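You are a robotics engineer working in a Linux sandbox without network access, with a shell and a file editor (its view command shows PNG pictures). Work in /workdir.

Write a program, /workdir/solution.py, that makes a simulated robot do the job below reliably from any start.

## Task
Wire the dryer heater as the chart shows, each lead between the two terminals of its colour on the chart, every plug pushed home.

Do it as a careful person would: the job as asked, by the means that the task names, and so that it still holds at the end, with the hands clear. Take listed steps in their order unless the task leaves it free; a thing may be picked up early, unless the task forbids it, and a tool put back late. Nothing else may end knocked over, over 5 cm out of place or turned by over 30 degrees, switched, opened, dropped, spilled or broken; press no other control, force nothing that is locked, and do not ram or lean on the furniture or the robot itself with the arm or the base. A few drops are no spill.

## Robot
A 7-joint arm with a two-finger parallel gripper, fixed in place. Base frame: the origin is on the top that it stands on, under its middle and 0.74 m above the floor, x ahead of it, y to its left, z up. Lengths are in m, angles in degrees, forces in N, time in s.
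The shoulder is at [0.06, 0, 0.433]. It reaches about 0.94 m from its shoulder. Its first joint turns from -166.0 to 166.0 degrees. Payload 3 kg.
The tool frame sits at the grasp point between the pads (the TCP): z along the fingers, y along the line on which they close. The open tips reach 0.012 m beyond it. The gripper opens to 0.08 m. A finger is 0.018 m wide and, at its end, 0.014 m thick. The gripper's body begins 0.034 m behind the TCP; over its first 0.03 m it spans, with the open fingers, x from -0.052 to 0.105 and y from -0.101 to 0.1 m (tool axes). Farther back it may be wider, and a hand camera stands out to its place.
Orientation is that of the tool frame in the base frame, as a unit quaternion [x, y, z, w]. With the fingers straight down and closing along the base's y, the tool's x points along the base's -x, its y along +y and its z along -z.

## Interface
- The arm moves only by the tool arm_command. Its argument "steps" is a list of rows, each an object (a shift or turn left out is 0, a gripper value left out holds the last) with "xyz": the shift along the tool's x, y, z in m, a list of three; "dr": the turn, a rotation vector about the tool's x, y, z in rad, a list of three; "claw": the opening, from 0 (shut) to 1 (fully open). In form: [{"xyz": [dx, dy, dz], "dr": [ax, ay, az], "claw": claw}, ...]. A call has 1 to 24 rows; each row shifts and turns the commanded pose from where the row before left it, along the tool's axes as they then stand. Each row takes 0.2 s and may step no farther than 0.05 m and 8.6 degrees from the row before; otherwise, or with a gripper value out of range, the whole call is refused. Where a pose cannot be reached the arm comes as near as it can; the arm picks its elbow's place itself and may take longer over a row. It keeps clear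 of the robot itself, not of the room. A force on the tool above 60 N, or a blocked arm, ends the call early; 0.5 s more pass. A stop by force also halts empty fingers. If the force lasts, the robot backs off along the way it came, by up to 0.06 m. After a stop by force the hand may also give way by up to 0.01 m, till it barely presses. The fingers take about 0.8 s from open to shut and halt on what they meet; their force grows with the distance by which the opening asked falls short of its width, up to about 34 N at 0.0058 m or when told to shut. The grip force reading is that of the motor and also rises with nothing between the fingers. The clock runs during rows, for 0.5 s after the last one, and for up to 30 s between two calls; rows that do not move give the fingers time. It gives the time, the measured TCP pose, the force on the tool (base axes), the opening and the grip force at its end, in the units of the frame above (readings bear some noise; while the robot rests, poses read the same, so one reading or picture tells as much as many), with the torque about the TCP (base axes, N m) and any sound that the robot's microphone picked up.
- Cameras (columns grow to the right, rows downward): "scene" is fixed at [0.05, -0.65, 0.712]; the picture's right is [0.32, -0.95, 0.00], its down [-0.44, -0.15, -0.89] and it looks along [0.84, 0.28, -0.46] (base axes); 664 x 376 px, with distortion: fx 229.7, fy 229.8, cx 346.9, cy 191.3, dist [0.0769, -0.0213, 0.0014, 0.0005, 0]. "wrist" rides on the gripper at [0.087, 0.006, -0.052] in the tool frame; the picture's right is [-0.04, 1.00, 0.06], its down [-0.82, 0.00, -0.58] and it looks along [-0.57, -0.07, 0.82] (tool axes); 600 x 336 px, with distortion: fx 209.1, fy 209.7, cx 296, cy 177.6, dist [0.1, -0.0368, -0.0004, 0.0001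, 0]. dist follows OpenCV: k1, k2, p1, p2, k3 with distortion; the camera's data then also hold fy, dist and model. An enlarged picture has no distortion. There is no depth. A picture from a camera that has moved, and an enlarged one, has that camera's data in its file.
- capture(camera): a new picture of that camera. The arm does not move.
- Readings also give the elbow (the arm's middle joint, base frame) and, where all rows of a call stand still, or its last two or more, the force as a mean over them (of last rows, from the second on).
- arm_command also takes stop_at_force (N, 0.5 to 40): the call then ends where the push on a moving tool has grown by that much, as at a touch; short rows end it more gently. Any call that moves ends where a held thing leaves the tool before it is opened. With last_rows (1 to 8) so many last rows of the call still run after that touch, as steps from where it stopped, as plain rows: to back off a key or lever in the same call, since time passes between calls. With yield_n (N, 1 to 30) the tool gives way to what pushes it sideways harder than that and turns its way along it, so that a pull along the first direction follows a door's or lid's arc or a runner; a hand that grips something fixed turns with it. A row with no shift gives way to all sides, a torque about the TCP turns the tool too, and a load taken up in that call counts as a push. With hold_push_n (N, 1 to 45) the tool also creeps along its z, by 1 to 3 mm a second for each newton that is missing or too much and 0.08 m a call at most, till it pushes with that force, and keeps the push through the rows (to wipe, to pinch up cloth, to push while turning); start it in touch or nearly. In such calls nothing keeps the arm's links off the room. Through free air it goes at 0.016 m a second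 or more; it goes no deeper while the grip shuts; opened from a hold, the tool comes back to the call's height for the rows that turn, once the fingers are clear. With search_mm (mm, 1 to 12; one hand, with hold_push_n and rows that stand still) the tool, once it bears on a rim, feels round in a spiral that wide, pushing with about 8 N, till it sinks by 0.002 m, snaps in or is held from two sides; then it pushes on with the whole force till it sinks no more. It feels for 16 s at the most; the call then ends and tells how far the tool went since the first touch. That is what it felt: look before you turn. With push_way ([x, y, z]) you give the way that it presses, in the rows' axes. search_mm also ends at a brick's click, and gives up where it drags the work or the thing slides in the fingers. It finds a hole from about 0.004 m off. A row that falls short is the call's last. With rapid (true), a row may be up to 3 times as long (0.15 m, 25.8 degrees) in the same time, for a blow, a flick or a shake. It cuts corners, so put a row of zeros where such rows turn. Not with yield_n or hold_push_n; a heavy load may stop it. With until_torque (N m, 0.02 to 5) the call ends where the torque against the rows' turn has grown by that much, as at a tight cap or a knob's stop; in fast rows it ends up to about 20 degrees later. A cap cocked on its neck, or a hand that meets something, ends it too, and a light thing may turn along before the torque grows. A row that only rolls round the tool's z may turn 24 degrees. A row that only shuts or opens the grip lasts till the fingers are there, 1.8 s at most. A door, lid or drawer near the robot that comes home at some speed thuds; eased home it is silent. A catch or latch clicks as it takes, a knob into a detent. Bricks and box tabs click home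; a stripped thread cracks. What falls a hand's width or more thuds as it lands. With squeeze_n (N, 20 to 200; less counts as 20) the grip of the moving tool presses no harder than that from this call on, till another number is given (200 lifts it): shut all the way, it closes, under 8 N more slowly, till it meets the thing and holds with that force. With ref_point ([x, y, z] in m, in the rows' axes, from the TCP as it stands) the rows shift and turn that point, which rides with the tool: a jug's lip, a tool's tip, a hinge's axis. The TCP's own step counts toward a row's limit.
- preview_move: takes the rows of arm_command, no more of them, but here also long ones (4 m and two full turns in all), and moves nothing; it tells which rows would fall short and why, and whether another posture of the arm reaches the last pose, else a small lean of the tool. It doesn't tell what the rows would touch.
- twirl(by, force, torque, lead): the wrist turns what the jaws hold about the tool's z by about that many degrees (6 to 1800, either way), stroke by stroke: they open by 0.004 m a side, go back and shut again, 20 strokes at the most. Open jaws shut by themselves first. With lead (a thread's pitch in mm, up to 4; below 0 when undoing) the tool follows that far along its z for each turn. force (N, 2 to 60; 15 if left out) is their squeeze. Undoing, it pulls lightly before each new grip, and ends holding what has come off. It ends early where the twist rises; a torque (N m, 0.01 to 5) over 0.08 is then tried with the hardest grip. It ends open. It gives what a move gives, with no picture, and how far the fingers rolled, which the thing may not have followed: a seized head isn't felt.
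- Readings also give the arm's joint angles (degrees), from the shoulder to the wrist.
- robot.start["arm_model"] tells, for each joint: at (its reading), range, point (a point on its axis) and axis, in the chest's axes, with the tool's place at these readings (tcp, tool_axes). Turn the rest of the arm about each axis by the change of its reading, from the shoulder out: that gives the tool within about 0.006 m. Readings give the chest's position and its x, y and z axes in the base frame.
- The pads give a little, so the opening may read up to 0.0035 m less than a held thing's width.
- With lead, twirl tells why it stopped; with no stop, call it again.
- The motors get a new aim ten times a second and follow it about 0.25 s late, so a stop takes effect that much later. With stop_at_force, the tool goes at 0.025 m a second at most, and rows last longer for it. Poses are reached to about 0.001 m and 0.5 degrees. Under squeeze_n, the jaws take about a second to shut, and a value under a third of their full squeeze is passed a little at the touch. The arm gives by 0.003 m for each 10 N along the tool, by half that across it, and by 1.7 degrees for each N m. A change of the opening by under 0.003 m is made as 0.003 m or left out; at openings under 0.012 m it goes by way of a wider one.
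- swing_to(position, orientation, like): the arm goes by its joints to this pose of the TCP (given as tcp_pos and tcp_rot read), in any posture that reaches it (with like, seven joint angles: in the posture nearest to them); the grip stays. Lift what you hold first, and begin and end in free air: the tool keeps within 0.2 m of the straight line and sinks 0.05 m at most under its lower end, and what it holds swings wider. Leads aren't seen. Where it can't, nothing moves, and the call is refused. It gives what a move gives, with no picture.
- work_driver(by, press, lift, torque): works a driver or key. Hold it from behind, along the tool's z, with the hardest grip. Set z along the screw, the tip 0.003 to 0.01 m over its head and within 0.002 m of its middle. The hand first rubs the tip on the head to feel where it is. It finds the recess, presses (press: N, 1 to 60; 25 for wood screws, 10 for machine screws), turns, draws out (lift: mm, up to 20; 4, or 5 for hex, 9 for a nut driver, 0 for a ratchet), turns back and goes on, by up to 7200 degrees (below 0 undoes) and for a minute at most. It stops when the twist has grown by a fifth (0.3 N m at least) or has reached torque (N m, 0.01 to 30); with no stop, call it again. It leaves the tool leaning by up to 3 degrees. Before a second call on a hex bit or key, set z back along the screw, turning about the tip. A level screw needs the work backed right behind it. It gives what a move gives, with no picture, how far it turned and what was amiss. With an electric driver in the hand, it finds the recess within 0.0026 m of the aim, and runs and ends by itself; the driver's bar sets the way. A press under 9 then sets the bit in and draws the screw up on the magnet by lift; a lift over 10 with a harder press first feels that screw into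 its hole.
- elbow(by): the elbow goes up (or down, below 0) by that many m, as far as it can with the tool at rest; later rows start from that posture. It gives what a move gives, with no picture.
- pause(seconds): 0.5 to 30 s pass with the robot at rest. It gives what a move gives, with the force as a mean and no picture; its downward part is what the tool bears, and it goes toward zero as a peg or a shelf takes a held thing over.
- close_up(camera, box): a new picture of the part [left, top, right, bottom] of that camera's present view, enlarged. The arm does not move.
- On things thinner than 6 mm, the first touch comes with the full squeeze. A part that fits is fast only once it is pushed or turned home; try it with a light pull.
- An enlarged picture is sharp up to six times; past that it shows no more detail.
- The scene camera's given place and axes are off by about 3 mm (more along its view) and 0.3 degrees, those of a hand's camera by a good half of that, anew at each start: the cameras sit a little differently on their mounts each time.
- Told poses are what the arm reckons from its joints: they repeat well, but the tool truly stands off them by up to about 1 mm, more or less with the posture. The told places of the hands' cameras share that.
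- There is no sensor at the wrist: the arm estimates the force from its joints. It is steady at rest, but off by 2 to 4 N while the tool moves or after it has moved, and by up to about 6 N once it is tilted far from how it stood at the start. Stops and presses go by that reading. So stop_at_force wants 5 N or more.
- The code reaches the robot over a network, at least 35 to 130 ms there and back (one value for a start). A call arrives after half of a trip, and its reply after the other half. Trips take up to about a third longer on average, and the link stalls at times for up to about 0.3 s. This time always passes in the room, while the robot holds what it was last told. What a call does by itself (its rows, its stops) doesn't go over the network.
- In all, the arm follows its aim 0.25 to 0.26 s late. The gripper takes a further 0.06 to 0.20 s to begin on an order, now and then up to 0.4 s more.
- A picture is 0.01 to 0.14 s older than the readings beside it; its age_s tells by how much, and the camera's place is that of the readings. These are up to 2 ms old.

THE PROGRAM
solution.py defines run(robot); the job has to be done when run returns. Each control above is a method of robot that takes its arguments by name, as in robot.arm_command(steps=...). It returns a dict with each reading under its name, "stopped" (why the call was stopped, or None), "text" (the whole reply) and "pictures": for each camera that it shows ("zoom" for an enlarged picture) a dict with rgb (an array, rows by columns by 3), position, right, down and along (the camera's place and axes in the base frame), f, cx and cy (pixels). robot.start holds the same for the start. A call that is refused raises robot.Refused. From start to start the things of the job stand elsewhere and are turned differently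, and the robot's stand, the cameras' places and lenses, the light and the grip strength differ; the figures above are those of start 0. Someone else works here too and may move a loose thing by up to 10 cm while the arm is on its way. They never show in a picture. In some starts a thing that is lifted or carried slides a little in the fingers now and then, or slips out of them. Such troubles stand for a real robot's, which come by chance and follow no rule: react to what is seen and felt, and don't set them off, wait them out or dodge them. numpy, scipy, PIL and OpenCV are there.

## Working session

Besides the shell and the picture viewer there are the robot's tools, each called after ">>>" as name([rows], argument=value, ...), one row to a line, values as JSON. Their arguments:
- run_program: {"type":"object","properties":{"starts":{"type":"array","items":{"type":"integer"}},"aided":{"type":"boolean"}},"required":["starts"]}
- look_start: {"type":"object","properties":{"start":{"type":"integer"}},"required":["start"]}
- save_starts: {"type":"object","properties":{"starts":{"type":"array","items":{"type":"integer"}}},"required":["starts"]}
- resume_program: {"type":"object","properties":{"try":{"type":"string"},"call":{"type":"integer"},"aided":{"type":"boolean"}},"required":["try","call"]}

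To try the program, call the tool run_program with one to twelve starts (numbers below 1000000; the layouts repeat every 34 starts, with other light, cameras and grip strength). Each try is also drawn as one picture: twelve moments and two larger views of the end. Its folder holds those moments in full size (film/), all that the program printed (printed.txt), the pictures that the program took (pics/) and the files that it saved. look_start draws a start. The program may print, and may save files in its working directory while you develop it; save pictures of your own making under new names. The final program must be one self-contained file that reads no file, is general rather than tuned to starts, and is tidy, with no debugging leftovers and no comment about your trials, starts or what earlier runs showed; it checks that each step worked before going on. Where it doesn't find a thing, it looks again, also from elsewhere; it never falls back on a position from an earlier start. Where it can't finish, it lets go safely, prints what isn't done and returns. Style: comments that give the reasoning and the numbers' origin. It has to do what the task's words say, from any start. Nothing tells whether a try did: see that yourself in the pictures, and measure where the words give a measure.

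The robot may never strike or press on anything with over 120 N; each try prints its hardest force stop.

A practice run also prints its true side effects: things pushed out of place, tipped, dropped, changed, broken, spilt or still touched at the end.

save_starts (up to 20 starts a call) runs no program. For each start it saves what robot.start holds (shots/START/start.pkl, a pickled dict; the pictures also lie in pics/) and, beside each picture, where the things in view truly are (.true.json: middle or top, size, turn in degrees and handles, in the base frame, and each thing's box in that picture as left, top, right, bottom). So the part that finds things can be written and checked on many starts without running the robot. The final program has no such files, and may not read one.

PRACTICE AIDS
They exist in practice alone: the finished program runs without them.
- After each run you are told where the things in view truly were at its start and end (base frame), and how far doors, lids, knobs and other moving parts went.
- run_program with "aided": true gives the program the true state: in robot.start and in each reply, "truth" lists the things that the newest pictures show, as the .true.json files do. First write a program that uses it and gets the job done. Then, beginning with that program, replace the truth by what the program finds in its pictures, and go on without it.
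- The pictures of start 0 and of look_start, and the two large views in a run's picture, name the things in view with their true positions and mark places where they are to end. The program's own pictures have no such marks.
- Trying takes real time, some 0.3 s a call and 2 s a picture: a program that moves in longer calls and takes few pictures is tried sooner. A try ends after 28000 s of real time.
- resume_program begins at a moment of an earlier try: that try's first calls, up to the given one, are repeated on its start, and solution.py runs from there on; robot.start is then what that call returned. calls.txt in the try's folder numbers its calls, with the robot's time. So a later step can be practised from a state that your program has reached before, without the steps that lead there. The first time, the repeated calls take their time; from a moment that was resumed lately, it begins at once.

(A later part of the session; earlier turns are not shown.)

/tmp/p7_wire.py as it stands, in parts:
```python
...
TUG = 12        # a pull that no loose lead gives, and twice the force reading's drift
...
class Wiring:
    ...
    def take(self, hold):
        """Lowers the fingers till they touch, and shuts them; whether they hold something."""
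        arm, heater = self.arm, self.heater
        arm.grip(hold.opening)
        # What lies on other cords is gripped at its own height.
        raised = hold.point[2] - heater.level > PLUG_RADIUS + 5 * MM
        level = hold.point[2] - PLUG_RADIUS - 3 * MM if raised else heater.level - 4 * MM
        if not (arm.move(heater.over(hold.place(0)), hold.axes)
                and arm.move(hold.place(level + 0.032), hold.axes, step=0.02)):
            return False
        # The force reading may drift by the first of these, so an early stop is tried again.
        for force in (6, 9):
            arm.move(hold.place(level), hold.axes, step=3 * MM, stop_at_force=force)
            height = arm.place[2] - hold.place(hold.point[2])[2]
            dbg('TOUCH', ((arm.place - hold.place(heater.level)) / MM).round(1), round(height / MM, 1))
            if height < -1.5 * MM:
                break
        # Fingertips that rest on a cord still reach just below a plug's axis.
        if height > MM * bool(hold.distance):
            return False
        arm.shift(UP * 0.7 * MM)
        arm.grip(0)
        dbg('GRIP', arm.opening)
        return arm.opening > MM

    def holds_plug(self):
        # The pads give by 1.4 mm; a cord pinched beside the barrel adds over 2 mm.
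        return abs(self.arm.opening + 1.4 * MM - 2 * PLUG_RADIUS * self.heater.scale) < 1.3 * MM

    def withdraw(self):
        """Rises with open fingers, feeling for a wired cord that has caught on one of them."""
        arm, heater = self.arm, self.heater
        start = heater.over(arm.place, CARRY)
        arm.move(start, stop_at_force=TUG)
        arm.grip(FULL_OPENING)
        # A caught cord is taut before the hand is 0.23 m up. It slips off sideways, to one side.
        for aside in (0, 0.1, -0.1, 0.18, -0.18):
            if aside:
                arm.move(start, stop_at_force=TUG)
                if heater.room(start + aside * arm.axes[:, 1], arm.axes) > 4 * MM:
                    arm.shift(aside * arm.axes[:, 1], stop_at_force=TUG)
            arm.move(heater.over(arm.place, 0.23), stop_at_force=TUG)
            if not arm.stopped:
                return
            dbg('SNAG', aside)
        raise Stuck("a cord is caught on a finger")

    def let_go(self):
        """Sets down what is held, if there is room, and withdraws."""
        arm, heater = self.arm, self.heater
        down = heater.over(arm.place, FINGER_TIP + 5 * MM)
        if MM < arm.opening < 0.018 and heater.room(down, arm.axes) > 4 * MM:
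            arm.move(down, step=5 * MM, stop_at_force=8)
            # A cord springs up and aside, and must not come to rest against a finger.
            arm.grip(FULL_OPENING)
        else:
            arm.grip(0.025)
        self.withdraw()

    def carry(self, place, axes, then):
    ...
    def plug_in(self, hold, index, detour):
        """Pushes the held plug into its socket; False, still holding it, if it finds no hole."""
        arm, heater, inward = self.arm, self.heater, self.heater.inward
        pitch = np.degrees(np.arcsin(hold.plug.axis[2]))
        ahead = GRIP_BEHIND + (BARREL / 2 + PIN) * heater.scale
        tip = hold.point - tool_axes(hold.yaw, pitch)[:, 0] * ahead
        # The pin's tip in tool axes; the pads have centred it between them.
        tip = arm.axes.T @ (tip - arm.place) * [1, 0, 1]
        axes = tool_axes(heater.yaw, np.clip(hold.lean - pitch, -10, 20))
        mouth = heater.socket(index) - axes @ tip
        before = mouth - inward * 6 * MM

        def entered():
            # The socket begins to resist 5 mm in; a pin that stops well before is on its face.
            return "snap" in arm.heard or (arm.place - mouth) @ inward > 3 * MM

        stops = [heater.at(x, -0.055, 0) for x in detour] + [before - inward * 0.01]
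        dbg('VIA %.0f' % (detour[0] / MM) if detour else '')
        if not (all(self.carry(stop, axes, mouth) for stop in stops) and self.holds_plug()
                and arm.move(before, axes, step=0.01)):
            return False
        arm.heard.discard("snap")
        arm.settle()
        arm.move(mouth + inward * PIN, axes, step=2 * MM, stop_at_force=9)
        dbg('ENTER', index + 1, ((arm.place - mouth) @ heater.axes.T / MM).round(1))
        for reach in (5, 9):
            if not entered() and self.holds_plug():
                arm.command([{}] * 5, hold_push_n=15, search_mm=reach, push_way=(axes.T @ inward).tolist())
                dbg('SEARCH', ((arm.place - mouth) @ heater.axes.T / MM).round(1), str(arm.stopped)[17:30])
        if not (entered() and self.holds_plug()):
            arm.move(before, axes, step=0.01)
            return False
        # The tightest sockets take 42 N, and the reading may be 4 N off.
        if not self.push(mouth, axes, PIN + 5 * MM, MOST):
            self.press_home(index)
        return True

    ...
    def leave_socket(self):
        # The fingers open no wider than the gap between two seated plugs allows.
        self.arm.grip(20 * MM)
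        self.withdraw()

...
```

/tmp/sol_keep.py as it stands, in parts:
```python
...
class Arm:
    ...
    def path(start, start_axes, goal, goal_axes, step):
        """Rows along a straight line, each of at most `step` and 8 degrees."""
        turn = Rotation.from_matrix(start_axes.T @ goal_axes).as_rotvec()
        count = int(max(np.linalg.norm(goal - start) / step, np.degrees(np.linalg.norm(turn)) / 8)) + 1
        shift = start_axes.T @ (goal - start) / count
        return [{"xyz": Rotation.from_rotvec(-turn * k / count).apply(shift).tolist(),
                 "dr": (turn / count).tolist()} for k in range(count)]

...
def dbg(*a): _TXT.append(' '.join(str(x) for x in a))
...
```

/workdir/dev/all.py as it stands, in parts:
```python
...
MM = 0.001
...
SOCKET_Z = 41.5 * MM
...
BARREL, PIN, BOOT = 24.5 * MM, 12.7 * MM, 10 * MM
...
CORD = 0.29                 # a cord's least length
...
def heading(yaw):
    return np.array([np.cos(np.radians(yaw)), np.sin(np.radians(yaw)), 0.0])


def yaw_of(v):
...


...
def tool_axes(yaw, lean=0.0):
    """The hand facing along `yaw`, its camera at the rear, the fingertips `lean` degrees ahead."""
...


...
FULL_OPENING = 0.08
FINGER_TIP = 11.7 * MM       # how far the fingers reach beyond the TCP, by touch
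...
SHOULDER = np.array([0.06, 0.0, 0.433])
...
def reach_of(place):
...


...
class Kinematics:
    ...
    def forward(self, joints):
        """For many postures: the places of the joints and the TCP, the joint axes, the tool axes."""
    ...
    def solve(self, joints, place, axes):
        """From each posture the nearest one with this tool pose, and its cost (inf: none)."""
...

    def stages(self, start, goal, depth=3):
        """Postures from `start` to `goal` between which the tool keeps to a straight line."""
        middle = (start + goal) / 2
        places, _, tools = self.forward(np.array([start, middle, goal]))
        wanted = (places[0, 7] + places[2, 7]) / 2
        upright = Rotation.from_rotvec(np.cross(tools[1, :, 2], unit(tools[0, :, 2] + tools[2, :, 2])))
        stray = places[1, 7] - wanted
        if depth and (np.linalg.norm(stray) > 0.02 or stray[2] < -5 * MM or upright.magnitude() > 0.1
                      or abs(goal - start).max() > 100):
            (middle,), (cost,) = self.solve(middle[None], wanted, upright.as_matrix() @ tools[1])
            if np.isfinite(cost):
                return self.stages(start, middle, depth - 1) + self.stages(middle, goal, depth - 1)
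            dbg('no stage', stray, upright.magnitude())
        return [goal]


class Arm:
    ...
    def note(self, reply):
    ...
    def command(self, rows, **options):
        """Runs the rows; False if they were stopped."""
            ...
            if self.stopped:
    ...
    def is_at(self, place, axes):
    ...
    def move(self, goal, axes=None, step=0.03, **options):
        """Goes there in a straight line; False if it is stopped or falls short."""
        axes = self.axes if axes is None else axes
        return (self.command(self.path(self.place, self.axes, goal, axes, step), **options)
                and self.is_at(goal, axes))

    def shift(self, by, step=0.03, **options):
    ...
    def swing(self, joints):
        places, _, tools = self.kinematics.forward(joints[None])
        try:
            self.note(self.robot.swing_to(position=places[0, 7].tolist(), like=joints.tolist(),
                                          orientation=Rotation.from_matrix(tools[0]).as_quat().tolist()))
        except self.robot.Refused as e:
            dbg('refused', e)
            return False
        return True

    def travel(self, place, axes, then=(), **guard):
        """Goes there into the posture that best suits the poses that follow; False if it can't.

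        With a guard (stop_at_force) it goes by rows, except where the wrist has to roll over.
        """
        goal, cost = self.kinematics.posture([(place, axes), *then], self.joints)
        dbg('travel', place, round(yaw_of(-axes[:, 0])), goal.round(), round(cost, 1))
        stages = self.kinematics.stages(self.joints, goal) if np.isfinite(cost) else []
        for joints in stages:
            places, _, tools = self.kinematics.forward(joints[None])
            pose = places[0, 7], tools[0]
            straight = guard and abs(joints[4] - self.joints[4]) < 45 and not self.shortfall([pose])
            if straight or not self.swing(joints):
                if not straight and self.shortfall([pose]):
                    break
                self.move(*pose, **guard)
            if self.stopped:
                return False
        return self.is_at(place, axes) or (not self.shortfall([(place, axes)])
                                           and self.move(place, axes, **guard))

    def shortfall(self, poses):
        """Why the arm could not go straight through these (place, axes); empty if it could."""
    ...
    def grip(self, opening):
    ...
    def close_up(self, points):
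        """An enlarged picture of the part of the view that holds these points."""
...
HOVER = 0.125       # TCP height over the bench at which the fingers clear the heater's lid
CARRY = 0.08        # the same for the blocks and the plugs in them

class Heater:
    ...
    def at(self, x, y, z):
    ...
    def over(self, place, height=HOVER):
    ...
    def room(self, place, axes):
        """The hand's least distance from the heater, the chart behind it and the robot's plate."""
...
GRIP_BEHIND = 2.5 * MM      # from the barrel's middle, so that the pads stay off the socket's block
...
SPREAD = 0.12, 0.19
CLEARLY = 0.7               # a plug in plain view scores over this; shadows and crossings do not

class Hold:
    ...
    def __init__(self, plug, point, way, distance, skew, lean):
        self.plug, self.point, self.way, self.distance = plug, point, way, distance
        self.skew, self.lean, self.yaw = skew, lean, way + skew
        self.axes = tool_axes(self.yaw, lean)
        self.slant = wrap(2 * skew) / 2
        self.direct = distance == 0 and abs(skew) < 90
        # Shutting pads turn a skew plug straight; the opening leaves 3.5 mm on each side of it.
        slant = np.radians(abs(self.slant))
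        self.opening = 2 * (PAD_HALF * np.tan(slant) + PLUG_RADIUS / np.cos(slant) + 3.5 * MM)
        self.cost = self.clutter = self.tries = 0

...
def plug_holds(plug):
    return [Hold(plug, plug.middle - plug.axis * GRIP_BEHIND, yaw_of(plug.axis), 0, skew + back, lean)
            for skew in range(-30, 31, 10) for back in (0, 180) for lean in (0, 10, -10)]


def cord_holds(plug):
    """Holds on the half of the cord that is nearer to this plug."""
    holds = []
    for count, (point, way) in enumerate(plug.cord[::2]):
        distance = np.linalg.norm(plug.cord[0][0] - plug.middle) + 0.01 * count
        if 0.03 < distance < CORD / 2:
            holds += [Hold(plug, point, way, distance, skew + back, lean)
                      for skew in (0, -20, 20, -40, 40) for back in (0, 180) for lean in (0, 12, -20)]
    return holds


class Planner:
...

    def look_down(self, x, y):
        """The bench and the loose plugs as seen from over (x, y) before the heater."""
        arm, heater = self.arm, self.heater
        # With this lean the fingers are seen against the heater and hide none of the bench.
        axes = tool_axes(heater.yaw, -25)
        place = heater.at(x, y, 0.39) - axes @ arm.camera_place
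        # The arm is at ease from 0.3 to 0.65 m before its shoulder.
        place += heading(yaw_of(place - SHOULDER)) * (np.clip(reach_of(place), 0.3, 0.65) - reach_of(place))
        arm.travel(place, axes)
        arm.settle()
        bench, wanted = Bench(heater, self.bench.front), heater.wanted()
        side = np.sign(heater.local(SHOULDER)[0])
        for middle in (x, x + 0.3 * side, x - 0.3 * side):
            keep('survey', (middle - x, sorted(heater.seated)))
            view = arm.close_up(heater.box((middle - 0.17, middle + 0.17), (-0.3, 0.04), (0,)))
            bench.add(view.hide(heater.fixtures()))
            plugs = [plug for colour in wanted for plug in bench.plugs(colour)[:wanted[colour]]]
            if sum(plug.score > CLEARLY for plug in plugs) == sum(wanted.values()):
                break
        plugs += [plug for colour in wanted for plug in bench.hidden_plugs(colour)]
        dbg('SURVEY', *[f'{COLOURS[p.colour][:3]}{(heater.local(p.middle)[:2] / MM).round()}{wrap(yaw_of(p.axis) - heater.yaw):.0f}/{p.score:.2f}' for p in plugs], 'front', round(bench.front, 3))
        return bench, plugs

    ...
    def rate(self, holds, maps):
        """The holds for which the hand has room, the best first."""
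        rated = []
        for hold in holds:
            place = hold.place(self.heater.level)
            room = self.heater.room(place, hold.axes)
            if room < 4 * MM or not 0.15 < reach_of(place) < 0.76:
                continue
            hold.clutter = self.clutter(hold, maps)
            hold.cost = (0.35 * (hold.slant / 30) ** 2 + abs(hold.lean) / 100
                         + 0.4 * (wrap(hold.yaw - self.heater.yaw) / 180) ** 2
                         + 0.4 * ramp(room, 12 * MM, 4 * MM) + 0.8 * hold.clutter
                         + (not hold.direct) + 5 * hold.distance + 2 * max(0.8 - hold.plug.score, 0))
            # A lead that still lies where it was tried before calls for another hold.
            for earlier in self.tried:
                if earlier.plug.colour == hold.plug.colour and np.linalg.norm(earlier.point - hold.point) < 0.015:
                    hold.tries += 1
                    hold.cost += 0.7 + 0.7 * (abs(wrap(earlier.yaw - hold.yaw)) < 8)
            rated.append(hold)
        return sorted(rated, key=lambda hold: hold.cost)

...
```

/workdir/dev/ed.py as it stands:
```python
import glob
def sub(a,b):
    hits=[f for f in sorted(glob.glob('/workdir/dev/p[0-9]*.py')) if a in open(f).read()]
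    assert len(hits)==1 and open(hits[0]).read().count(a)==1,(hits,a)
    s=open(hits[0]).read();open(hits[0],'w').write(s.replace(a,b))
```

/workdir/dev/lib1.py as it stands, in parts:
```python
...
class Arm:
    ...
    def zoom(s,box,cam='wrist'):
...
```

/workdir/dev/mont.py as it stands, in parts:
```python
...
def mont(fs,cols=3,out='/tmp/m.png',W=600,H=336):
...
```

```bash
cd /workdir; dev/rg 020_start19 264 284; echo; dev/rg 020_start21 176 188; echo; dev/rg 020_start40 669 673
```

```text
#264 arm_c 3 394.0 [0.2513 -0.2224 0.0827] [-2.0 1.7 -0.3] 0.0101 [-44 36 -21 142 -118 -21 -18]
refused it found no way there; nothing moved
#267 arm_c 3 398.1 [0.3202 -0.2657 0.0807] [-0.6 1.2 -1.3] 0.0101 [-34 43 -25 125 -124 -31 5]
refused it found no way there; nothing moved
#269 preview_move would fall short: row 1 (row 1: joint 5 6 at its end (1 is at the shoulder); short by 0.068 m and 6.0 degrees; another posture of th
#270 preview_move would fall short: row 1 (row 1: joint 5 6 at its end (1 is at the shoulder); short by 0.068 m and 6.0 degrees; another posture of th
HELD BACK None
LAY [-178. -160.] 87
#271 arm_c 1 399.2 [0.3201 -0.2655 0.082] [-0.5 0.6 -0.8] 0.0101 [-34 43 -25 125 -124 -31 6]
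#272 arm_c 1 400.1 [0.32 -0.2655 0.0819] [-0.3 0.7 -0.9] 0.0101 [-34 43 -25 125 -124 -31 6]
travel [ 0.1641 -0.2653 0.0814] 139 [-100. 26. 18. 157. -71. 15. -151.] 1.3
refused it found no way there; nothing moved
#275 arm_c 1 401.7 [0.3009 -0.2653 0.0815] [1.3 0.8 0.0] 0.0101 [-35 43 -25 127 -126 -30 1]
refused it found no way there; nothing moved
#278 arm_c 2 403.3 [0.2803 -0.2651 0.0824] [2.9 -1.0 -0.5] 0.0101 [-39 41 -23 129 -130 -27 -8]
refused it found no way there; nothing moved
#281 arm_c 3 405.6 [0.242 -0.2653 0.0818] [2.6 1.4 -0.5] 0.0101 [-43 39 -22 131 -138 -24 -22]
refused it found no way there; nothing moved
#284 arm_c 5 409.5 [0.1643 -0.2664 0.0812] [3.3 1.4 0.5] 0.0101 [-46 39 -24 134 -149 -20 -57]

#176 arm_c 5 245.4 [0.7318 0.2592 0.0373] [0.8 0.6 0.1] 0.0248 [21 72 0 59 -4 58 -13]
#177 arm_c 11 248.4 [0.7313 0.2589 0.0085] [0.8 0.6 0.0] 0.0248 [21 77 0 54 -4 58 -13] stopped in row 11: changed by as much as was asked; the command
TOUCH [ 0.3 -0.2 -0.7] -6.3
#178 arm_c 1 249.2 [0.7314 0.2589 0.0085] [1.4 0.5 -0.7] 0.0248 [21 77 0 54 -4 58 -13]
#179 arm_c 2 250.5 [0.7315 0.2588 0.0096] [1.3 0.7 -1.2] 0.0101 [21 77 0 54 -4 58 -13]
GRIP 0.0101
#180 arm_c 3 253.8 [0.7312 0.2592 0.0749] [0.6 0.3 -1.6] 0.0101 [21 66 1 64 -4 59 -13]
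#181 arm_c 1 254.6 [0.7312 0.2583 0.0766] [0.5 -1.1 -1.5] 0.0101 [21 66 1 64 -4 58 -13]
travel [0.6379 0.2406 0.0761] 104 [ 26. 48. -2. 103. -16. 31. -66.] 0.0
#183 arm_c 9 259.0 [0.638 0.2419 0.0761] [1.3 0.3 -1.6] 0.0101 [17 48 6 102 -27 33 -58]
#184 arm_c 3 260.2 [0.636 0.2502 0.0516] [-3.2 -2.2 10.0] 0.0101 [17 51 6 100 -27 31 -58]
LAY [ 193. -150.] -80
#185 arm_c 1 261.8 [0.6351 0.2503 0.0715] [-0.2 -0.1 -1.3] 0.0101 [18 49 6 101 -27 33 -58]
HELD BACK None
#186 arm_c 2 263.0 [0.6351 0.2503 0.0715] [0.0 -0.1 -1.2] 0.0252 [18 49 6 101 -27 33 -58] thud
#187 arm_c 1 263.8 [0.6346 0.2503 0.0763] [0.5 -0.6 -1.1] 0.0252 [17 48 6 102 -27 33 -58]
#188 arm_c 2 265.4 [0.6347 0.2503 0.0763] [0.5 -0.5 -1.2] 0.0801 [17 48 6 102 -27 34 -58]

#669 arm_c 11 935.0 [0.5881 0.0784 0.0371] [1.7 -1.6 0.6] 0.0259 [0 45 6 122 -17 13 -86]
TOUCH [-0.4 0.2 29. ] -8.6
#670 arm_c 1 935.7 [0.5883 0.0785 0.0374] [1.6 -1.6 0.6] 0.0259 [0 44 6 122 -17 13 -86]
#671 arm_c 2 937.1 [0.5883 0.0788 0.0379] [2.0 0.0 1.0] 0.0029 [0 44 6 122 -16 13 -86]
GRIP 0.0029
LAY [ 107. -154.] -104
#672 arm_c 2 939.2 [0.5881 0.0824 0.0741] [4.8 7.3 -6.3] 0.0029 [-1 39 7 125 -16 16 -86]
HELD BACK None
#673 arm_c 13 942.5 [0.5901 0.0813 0.0239] [2.8 2.0 2.9] 0.0029 [0 47 6 120 -17 12 -85] stopped in row 13: changed by as much as was asked; the comman
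```

```bash
cd /workdir; dev/rg 020_start19 247 266 | grep -v TOUCH; grep -c refused runs/019*/dbg.txt runs/020*/dbg.txt | tr '\n' ' '; grep -h refused runs/019*/dbg.txt runs/020*/dbg.txt | sort | uniq -c; grep -c "no stage" runs/019*/dbg.txt runs/020*/dbg.txt | tr '\n' ' '
```

```text
#247 swing 0 371.2 [0.104 -0.1975 0.1266] [3.3 0.4 -1.8] 0.0798 [-84 16 -7 161 -143 -3 -52]
travel [ 0.1816 -0.1787 0.1264] 104 [ -59. 17. -10. 159. -141. -5. -32.] 3.1
#250 swing 0 374.1 [0.1815 -0.1783 0.1266] [0.7 2.3 0.2] 0.0798 [-59 17 -11 159 -139 -4 -34]
FIT [-216.9 -79.2 5. ] yaw 59 pitch -0.3 score 0.87
BETTER -30 10 0.0
#254 arm_c 2 377.6 [0.1813 -0.1785 0.1267] [0.7 2.1 0.0] 0.0299 [-59 17 -10 159 -139 -4 -34]
#255 arm_c 4 379.0 [0.1829 -0.1801 0.1259] [-0.9 2.2 1.0] 0.0299 [-51 23 -23 155 -129 -17 -24]
#256 arm_c 5 380.6 [0.1824 -0.1804 0.0436] [0.8 1.3 1.5] 0.0299 [-83 38 3 150 -125 0 -35]
#257 arm_c 12 383.7 [0.1824 -0.1804 0.0135] [-0.7 1.0 2.1] 0.0299 [-87 45 7 146 -130 3 -32] stopped in row 12: changed by as much as was asked; the co
#258 arm_c 1 384.5 [0.1822 -0.1803 0.0144] [-0.8 1.6 0.2] 0.0299 [-86 45 7 146 -130 2 -32]
#259 arm_c 2 385.7 [0.1823 -0.1803 0.0143] [-0.8 1.4 0.6] 0.0101 [-86 45 7 146 -130 2 -32]
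GRIP 0.0101
#260 arm_c 3 389.0 [0.1823 -0.1804 0.0808] [1.6 0.1 -1.8] 0.0101 [-70 31 -6 153 -123 -8 -34]
#261 arm_c 1 389.8 [0.1826 -0.1805 0.0821] [0.5 0.8 -1.8] 0.0101 [-70 30 -7 153 -123 -8 -34]
travel [ 0.4587 -0.35 0.0814] 52 [-64. 40. 19. 126. -6. 18. -96.] 0.1
refused it found no way there; nothing moved
#264 arm_c 3 394.0 [0.2513 -0.2224 0.0827] [-2.0 1.7 -0.3] 0.0101 [-44 36 -21 142 -118 -21 -18]
refused it found no way there; nothing moved
runs/019_start33/dbg.txt:0 runs/019_start9/dbg.txt:0 runs/020_start14/dbg.txt:1 runs/020_start19/dbg.txt:9 runs/020_start21/dbg.txt:0 runs/020_start24/dbg.txt:1 runs/020_start28/dbg.txt:1 runs/020_start35/dbg.txt:0 runs/020_start40/dbg.txt:0 runs/020_start51/dbg.txt:0      12 refused it found no way there; nothing moved
runs/019_start33/dbg.txt:4 runs/019_start9/dbg.txt:2 runs/020_start14/dbg.txt:2 runs/020_start19/dbg.txt:2 runs/020_start21/dbg.txt:1 runs/020_start24/dbg.txt:3 runs/020_start28/dbg.txt:2 runs/020_start35/dbg.txt:1 runs/020_start40/dbg.txt:2 runs/020_start51/dbg.txt:0 
```

```bash
cd /workdir; cat > solution.py <<'EOF'
def run(robot):
    def pic(): robot.close_up(camera="wrist", box=[140,134,500,336])
    pic()
    robot.arm_command(steps=[{"claw":1.0},{}]); pic()
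    for k in range(4):
        robot.arm_command(steps=[{"xyz":[0,0,-0.02]}],stop_at_force=12); pic()
EOF
```

```text
(no output)
```

>>> resume_program(try="020_start14", call=105)

```text
start 14: the program ran to its end; ended at 146 s after 11 calls; force stops 0; side effects: dh red lead is still touched; picture: runs/023_start14/film.png
truly, at the start (base frame, m): yellow lead middle [0.668, 0.193, -0.001]; yellow plug middle [0.707, 0.098, 0.002], turned -173.0 degrees; yellow plug middle [0.651, 0.091, 0.002], turned -173.0 degrees; black lead middle [0.61, 0.049, -0.001]; black plug middle [0.664, -0.039, 0.002], turned -164.0 degrees; black plug middle [0.61, -0.055, 0.002], turned -164.0 degrees; red lead middle [0.443, 0.039, 0.0]; red plug middle [0.513, -0.036, 0.002], turned -152.0 degrees; red plug middle [0.464, -0.06, 0.002], turned -154.0 degrees; blue lead middle [0.367, 0.063, 0.0]; blue plug middle [0.366, -0.035, 0.002], turned 160.0 degrees; blue plug middle [0.313, -0.03, 0.002], turned 165.0 degrees
truly, at the end (base frame, m): yellow lead middle [0.668, 0.193, -0.001]; yellow plug middle [0.707, 0.098, 0.002], turned -173.0 degrees; yellow plug middle [0.652, 0.092, 0.003], turned -173.0 degrees; black lead middle [0.61, 0.049, -0.001]; black plug middle [0.664, -0.039, 0.002], turned -164.0 degrees; black plug middle [0.61, -0.055, 0.002], turned -164.0 degrees; red lead middle [0.656, 0.037, 0.048]; red plug middle [0.634, -0.067, 0.042], turned -178.0 degrees; red plug middle [0.734, -0.007, 0.079], turned -66.0 degrees; blue lead middle [0.589, 0.079, 0.004]; blue plug middle [0.514, 0.012, 0.003], turned 114.0 degrees; blue plug middle [0.484, 0.064, 0.003], turned 113.0 degrees
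```

```bash
cd /workdir; cp /tmp/sol_keep.py solution.py; python3 - <<'EOF'
import cv2,glob,numpy as np,sys
sys.path.insert(0,'dev')
from mont import mont
fs=sorted(glob.glob('runs/023_start14/pics/*zoom.png'))
mont([cv2.imread(f) for f in fs],3,W=500,H=280)
EOF
```

```text
(no output)
```

View /tmp/m.png

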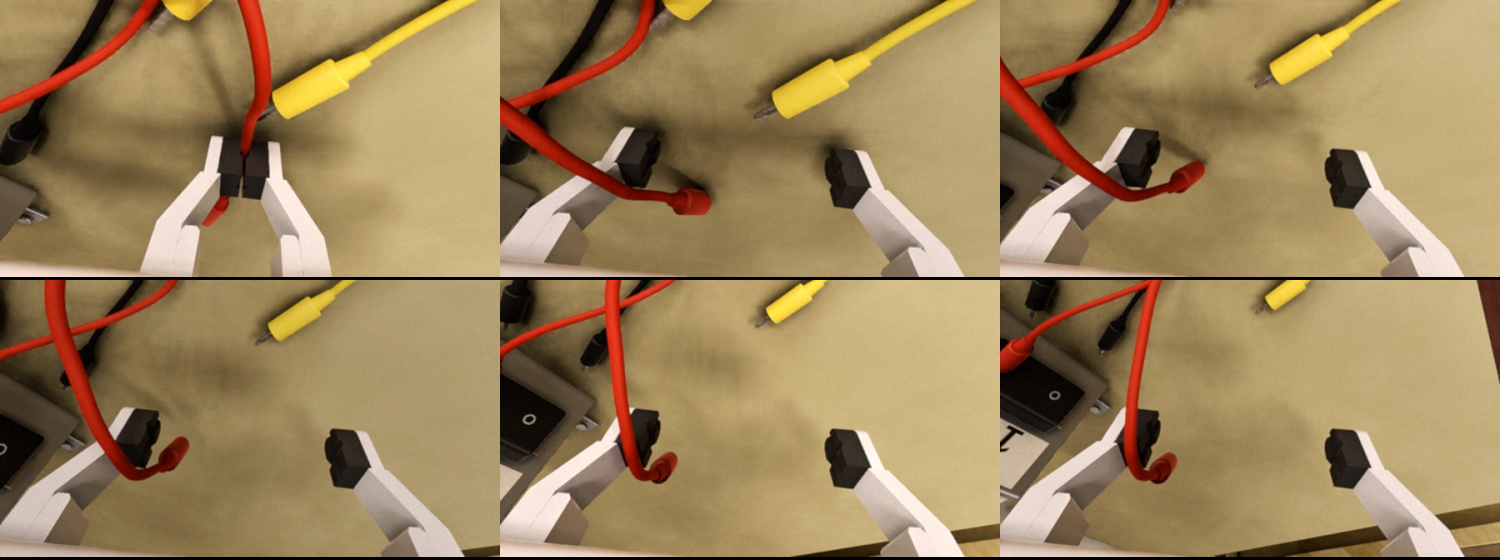

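```bash
cd /workdir/dev; python3 - <<'EOF'
from ed import sub
# --- kinematics / travel
sub('''    def stages(self, start, goal, depth=3):
        """Postures from `start` to `goal` between which the tool keeps to a straight line."""
''','''    def pose(self, joints):
        places, _, tools = self.forward(joints[None])
        return places[0, 7], tools[0]

    def stages(self, start, goal, most, depth=3):
        """Postures up to `goal`, `most` degrees apart, between which the tool goes about straight."""
''')
sub('''                      or abs(goal - start).max() > 100):
            (middle,), (cost,) = self.solve(middle[None], wanted, upright.as_matrix() @ tools[1])
            if np.isfinite(cost):
                return self.stages(start, middle, depth - 1) + self.stages(middle, goal, depth - 1)
            dbg('no stage', stray, upright.magnitude())
''','''                      or abs(goal - start).max() > most):
            (middle,), _ = self.solve(middle[None], wanted, upright.as_matrix() @ tools[1])
            if np.linalg.norm(self.pose(middle)[0] - wanted) < 0.02:
                return (self.stages(start, middle, most, depth - 1)
                        + self.stages(middle, goal, most, depth - 1))
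            dbg('no stage', stray, upright.magnitude())
''')
sub('''        return (self.command(self.path(self.place, self.axes, goal, axes, step), **options)
                and self.is_at(goal, axes))
''','''        # Rows count from the commanded pose, so an arm that was giving to a load needs a second go.
        for _ in range(2):
            if not self.command(self.path(self.place, self.axes, goal, axes, step), **options):
                return False
            if self.is_at(goal, axes):
                return True
        return False
''')
sub('''        places, _, tools = self.kinematics.forward(joints[None])
        try:
            self.note(self.robot.swing_to(position=places[0, 7].tolist(), like=joints.tolist(),
                                          orientation=Rotation.from_matrix(tools[0]).as_quat().tolist()))
''','''        place, axes = self.kinematics.pose(joints)
        try:
            self.note(self.robot.swing_to(position=place.tolist(), like=joints.tolist(),
                                          orientation=Rotation.from_matrix(axes).as_quat().tolist()))
''')
sub('''        With a guard (stop_at_force) it goes by rows, except where the wrist has to roll over.
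''','''        A swing feels nothing under 60 N. So with a guard (stop_at_force) rows do the moving, and
        swings only change the posture on the spot.
''')
sub('''        stages = self.kinematics.stages(self.joints, goal) if np.isfinite(cost) else []
        for joints in stages:
            places, _, tools = self.kinematics.forward(joints[None])
            pose = places[0, 7], tools[0]
            straight = guard and abs(joints[4] - self.joints[4]) < 45 and not self.shortfall([pose])
            if straight or not self.swing(joints):
                if not straight and self.shortfall([pose]):
                    break
                self.move(*pose, **guard)
            if self.stopped:
                return False
''','''        stages = self.kinematics.stages(self.joints, goal, 40 if guard else 100)
        for joints in stages if np.isfinite(cost) else []:
            if guard or not self.swing(joints):
                pose = self.kinematics.pose(joints)
                (turned,), (strain,) = self.kinematics.solve(joints[None], self.place, self.axes)
                if np.isfinite(strain) and abs(turned - self.joints).max() > 20:
                    self.swing(turned)
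                if self.shortfall([pose]):
                    dbg('SHORT')
                    continue
                self.move(*pose, **guard)
            if self.stopped:
                return False
''')
# --- holds
sub('''        self.direct = distance == 0 and abs(skew) < 90
''','''        self.level_lean = lean - np.degrees(np.arcsin(plug.axis[2]))
        self.direct = distance == 0 and abs(skew) < 90 and lean >= LEAST_LEAN
''')
sub("for back in (0, 180) for lean in (0, 10, -10)]","for back in (0, 180) for lean in (0, 10, LEAST_LEAN, -12)]")
sub("for back in (0, 180) for lean in (0, 12, -20)]","for back in (0, 180) for lean in (0, 12, -20, -35)]")
sub('''CLEARLY = 0.7 ''','''LEAST_LEAN = -4             # at a socket, a hand that leans farther ahead rests on the heater's lid
CLEARLY = 0.7 ''')
sub('''            # A lead that still lies where''','''            # The socket has to right a plug that cannot be held level.
            hold.cost += hold.direct * max(LEAST_LEAN - hold.level_lean, 0) / 15
            # A lead that still lies where''')
sub('''        pitch = np.degrees(np.arcsin(hold.plug.axis[2]))
        ahead = GRIP_BEHIND + (BARREL / 2 + PIN) * heater.scale
        tip = hold.point - tool_axes(hold.yaw, pitch)[:, 0] * ahead
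''','''        ahead = GRIP_BEHIND + (BARREL / 2 + PIN) * heater.scale
        tip = hold.point - tool_axes(hold.yaw, hold.lean - hold.level_lean)[:, 0] * ahead
''')
sub("np.clip(hold.lean - pitch, -10, 20)","np.clip(hold.level_lean, LEAST_LEAN, 20)")
sub('''            return "snap" in arm.heard or (arm.place - mouth) @ inward > 3 * MM
''','''            x, y, z = heater.axes @ (arm.place - mouth)
            return "snap" in arm.heard or y > 3 * MM and np.hypot(x, z) < 8 * MM
''')
sub("and arm.move(before, axes, step=0.01)):","and arm.move(before, axes, stop_at_force=TUG)):")
sub('''        for reach in (5, 9):
            if not entered() and self.holds_plug():
                arm.command([{}] * 5, hold_push_n=15, search_mm=reach, push_way=(axes.T @ inward).tolist())
                dbg(''','''        if not entered() and self.holds_plug():
            arm.command([{}] * 5, hold_push_n=15, search_mm=6, push_way=(axes.T @ inward).tolist())
            dbg(''')
sub('''            arm.move(before, axes, step=0.01)
            return False''','''            arm.shift(inward * ((before - arm.place) @ inward), step=0.01)
            return False''')
# --- touch
sub('''                and arm.move(hold.place(level + 0.032), hold.axes, step=0.02)):
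            return False
        # The force reading may drift by the first of these, so an early stop is tried again.
        for force in (6, 9):
            arm.move(hold.place(level), hold.axes, step=3 * MM, stop_at_force=force)
''','''                and arm.move(heater.over(hold.place(0), CARRY), hold.axes, step=0.02)):
            return False
        arm.move(hold.place(level + 0.018), hold.axes, stop_at_force=9)
        if arm.stopped:
            dbg('EARLY')
            return False
        # The bench is hard, so it is met at 6 mm/s. The force reading may drift by the first of
        # these limits, so an early stop is tried again.
        for force in (6, 9):
            arm.move(hold.place(level), hold.axes, step=1.2 * MM, stop_at_force=force)
''')
# --- withdraw / let go
sub('''        """Rises with open fingers, feeling for a wired cord that has caught on one of them."""
        arm, heater = self.arm, self.heater
        start = heater.over(arm.place, CARRY)
        arm.move(start, stop_at_force=TUG)
        arm.grip(FULL_OPENING)
        # A caught cord is taut before the hand is 0.23 m up. It slips off sideways, to one side.
        for aside in (0, 0.1, -0.1, 0.18, -0.18):
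            if aside:
                arm.move(start, stop_at_force=TUG)
                if heater.room(start + aside * arm.axes[:, 1], arm.axes) > 4 * MM:
                    arm.shift(aside * arm.axes[:, 1], stop_at_force=TUG)
            arm.move(heater.over(arm.place, 0.23), stop_at_force=TUG)
            if not arm.stopped:
''','''        """Rises with open fingers to a `height` at which a cord caught on one of them is taut."""
        arm, heater = self.arm, self.heater
        start, axes = heater.over(arm.place, CARRY), arm.axes
        arm.move(start, stop_at_force=TUG)
        arm.grip(FULL_OPENING)
        # A caught cord slips off sideways, but only to one side.
        for aside in (0, 0.1, -0.1, 0.18, -0.18):
            if aside:
                arm.travel(start, axes, stop_at_force=TUG)
                if heater.room(start + aside * axes[:, 1], axes) > 4 * MM:
                    arm.travel(start + aside * axes[:, 1], axes, stop_at_force=TUG)
            arm.move(heater.over(arm.place), stop_at_force=TUG)
            if not arm.stopped:
                arm.travel(*self.planner.lookout(0, -0.15, height), stop_at_force=TUG)
            if not arm.stopped:
''')
sub("def withdraw(self):","def withdraw(self, height):")
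sub('''        down = heater.over(arm.place, FINGER_TIP + 5 * MM)
        if MM < arm.opening < 0.018 and heater.room(down, arm.axes) > 4 * MM:
            arm.move(down, step=5 * MM, stop_at_force=8)
            # A cord springs up and aside, and must not come to rest against a finger.
            arm.grip(FULL_OPENING)
        else:
            arm.grip(0.025)
        self.withdraw()
''','''        # A bent cord springs up by some 40 mm, and must not land on the ledge above a pad.
        down = heater.over(arm.place, FINGER_TIP + (5 if self.holds_plug() else 30) * MM)
        if MM < arm.opening < 0.016 and heater.room(down, arm.axes) > 4 * MM:
            arm.move(down, step=5 * MM, stop_at_force=8)
            arm.grip(FULL_OPENING if heater.room(down, arm.axes) > 0.03 else 0.025)
        else:
            arm.grip(max(arm.opening, 0.02))
        self.withdraw(SOCKET_Z + CORD + 0.08)
''')
sub('''        self.arm.grip(20 * MM)
        self.withdraw()''','''        self.arm.grip(20 * MM)
        self.withdraw(SURVEY)''')
sub('''    def look_down(self, x, y):
        """The bench and the loose plugs as seen from over (x, y) before the heater."""
        arm, heater = self.arm, self.heater
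        # With this lean the fingers are seen against the heater and hide none of the bench.
        axes = tool_axes(heater.yaw, -25)
        place = heater.at(x, y, 0.39) - axes @ arm.camera_place
        # The arm is at ease from 0.3 to 0.65 m before its shoulder.
        place += heading(yaw_of(place - SHOULDER)) * (np.clip(reach_of(place), 0.3, 0.65) - reach_of(place))
        arm.travel(place, axes)
''','''    def lookout(self, x, y, height=SURVEY):
        """The tool pose at this height with the camera over (x, y) before the heater."""
        # With this lean the fingers are seen against the heater and hide none of the bench.
        axes = tool_axes(self.heater.yaw, -25)
        place = self.heater.over(self.heater.at(x, y, 0) - axes @ self.arm.camera_place, height)
        # The arm is at ease from 0.3 to 0.65 m before its shoulder.
        farther = np.clip(reach_of(place), 0.3, 0.65) - reach_of(place)
        return place + heading(yaw_of(place - SHOULDER)) * farther, axes

    def look_down(self, x, y):
        """The bench and the loose plugs as seen from that lookout."""
        arm, heater = self.arm, self.heater
        arm.travel(*self.lookout(x, y))
''')
sub('''CARRY = 0.08 ''','''SURVEY = 0.305      # the same from which the camera takes in all the leads
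CARRY = 0.08 ''')
EOF
grep -n "FULL_OPENING if" -B6 -A6 p7_wire.py
```

```text
124-        """Sets down what is held, if there is room, and withdraws."""
125-        arm, heater = self.arm, self.heater
126-        # A bent cord springs up by some 40 mm, and must not land on the ledge above a pad.
127-        down = heater.over(arm.place, FINGER_TIP + (5 if self.holds_plug() else 30) * MM)
128-        if MM < arm.opening < 0.016 and heater.room(down, arm.axes) > 4 * MM:
129-            arm.move(down, step=5 * MM, stop_at_force=8)
130:            arm.grip(FULL_OPENING if heater.room(down, arm.axes) > 0.03 else 0.025)
131-        else:
132-            arm.grip(max(arm.opening, 0.02))
133-        self.withdraw(SOCKET_Z + CORD + 0.08)
134-
135-    def carry(self, place, axes, then):
136-        """Carries what is held to over `place`. If the lead is held back, it returns: False."""
```

```bash
cd /workdir; ls; ls dev; wc -l dev/p*.py; cat dev/mk; ls runs | tail -20
```

```text
__pycache__
dev
pics
runs
shots
solution.py
start0
all.py
drags.py
ed.py
ld.py
lib0.py
lib1.py
mk
mont.py
old1
old2
p1_core.py
p2_arm.py
p3_find.py
p4_see.py
p5_job.py
p6_plan.py
p7_wire.py
rec.py
rg
show.py
t_col.py
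t_fing.py
t_fit.py
t_link.py
t_plan.py
t_score.py
tri.py
tx
x1.py
x2.py
x3.py
  129 dev/p1_core.py
  276 dev/p2_arm.py
  185 dev/p3_find.py
  271 dev/p4_see.py
   70 dev/p5_job.py
  266 dev/p6_plan.py
  314 dev/p7_wire.py
 1511 total
#!/bin/bash
cd /workdir; cat dev/p[0-9]*.py "$@" dev/rec.py > solution.py; python3 -m pyflakes solution.py 2>/dev/null; python3 -m py_compile solution.py
018_start19
018_start21
018_start24
018_start28
018_start33
018_start6
018_start9
019_start33
019_start9
020_start14
020_start19
020_start21
020_start24
020_start28
020_start35
020_start40
020_start51
021_start14
022_start14
023_start14
```

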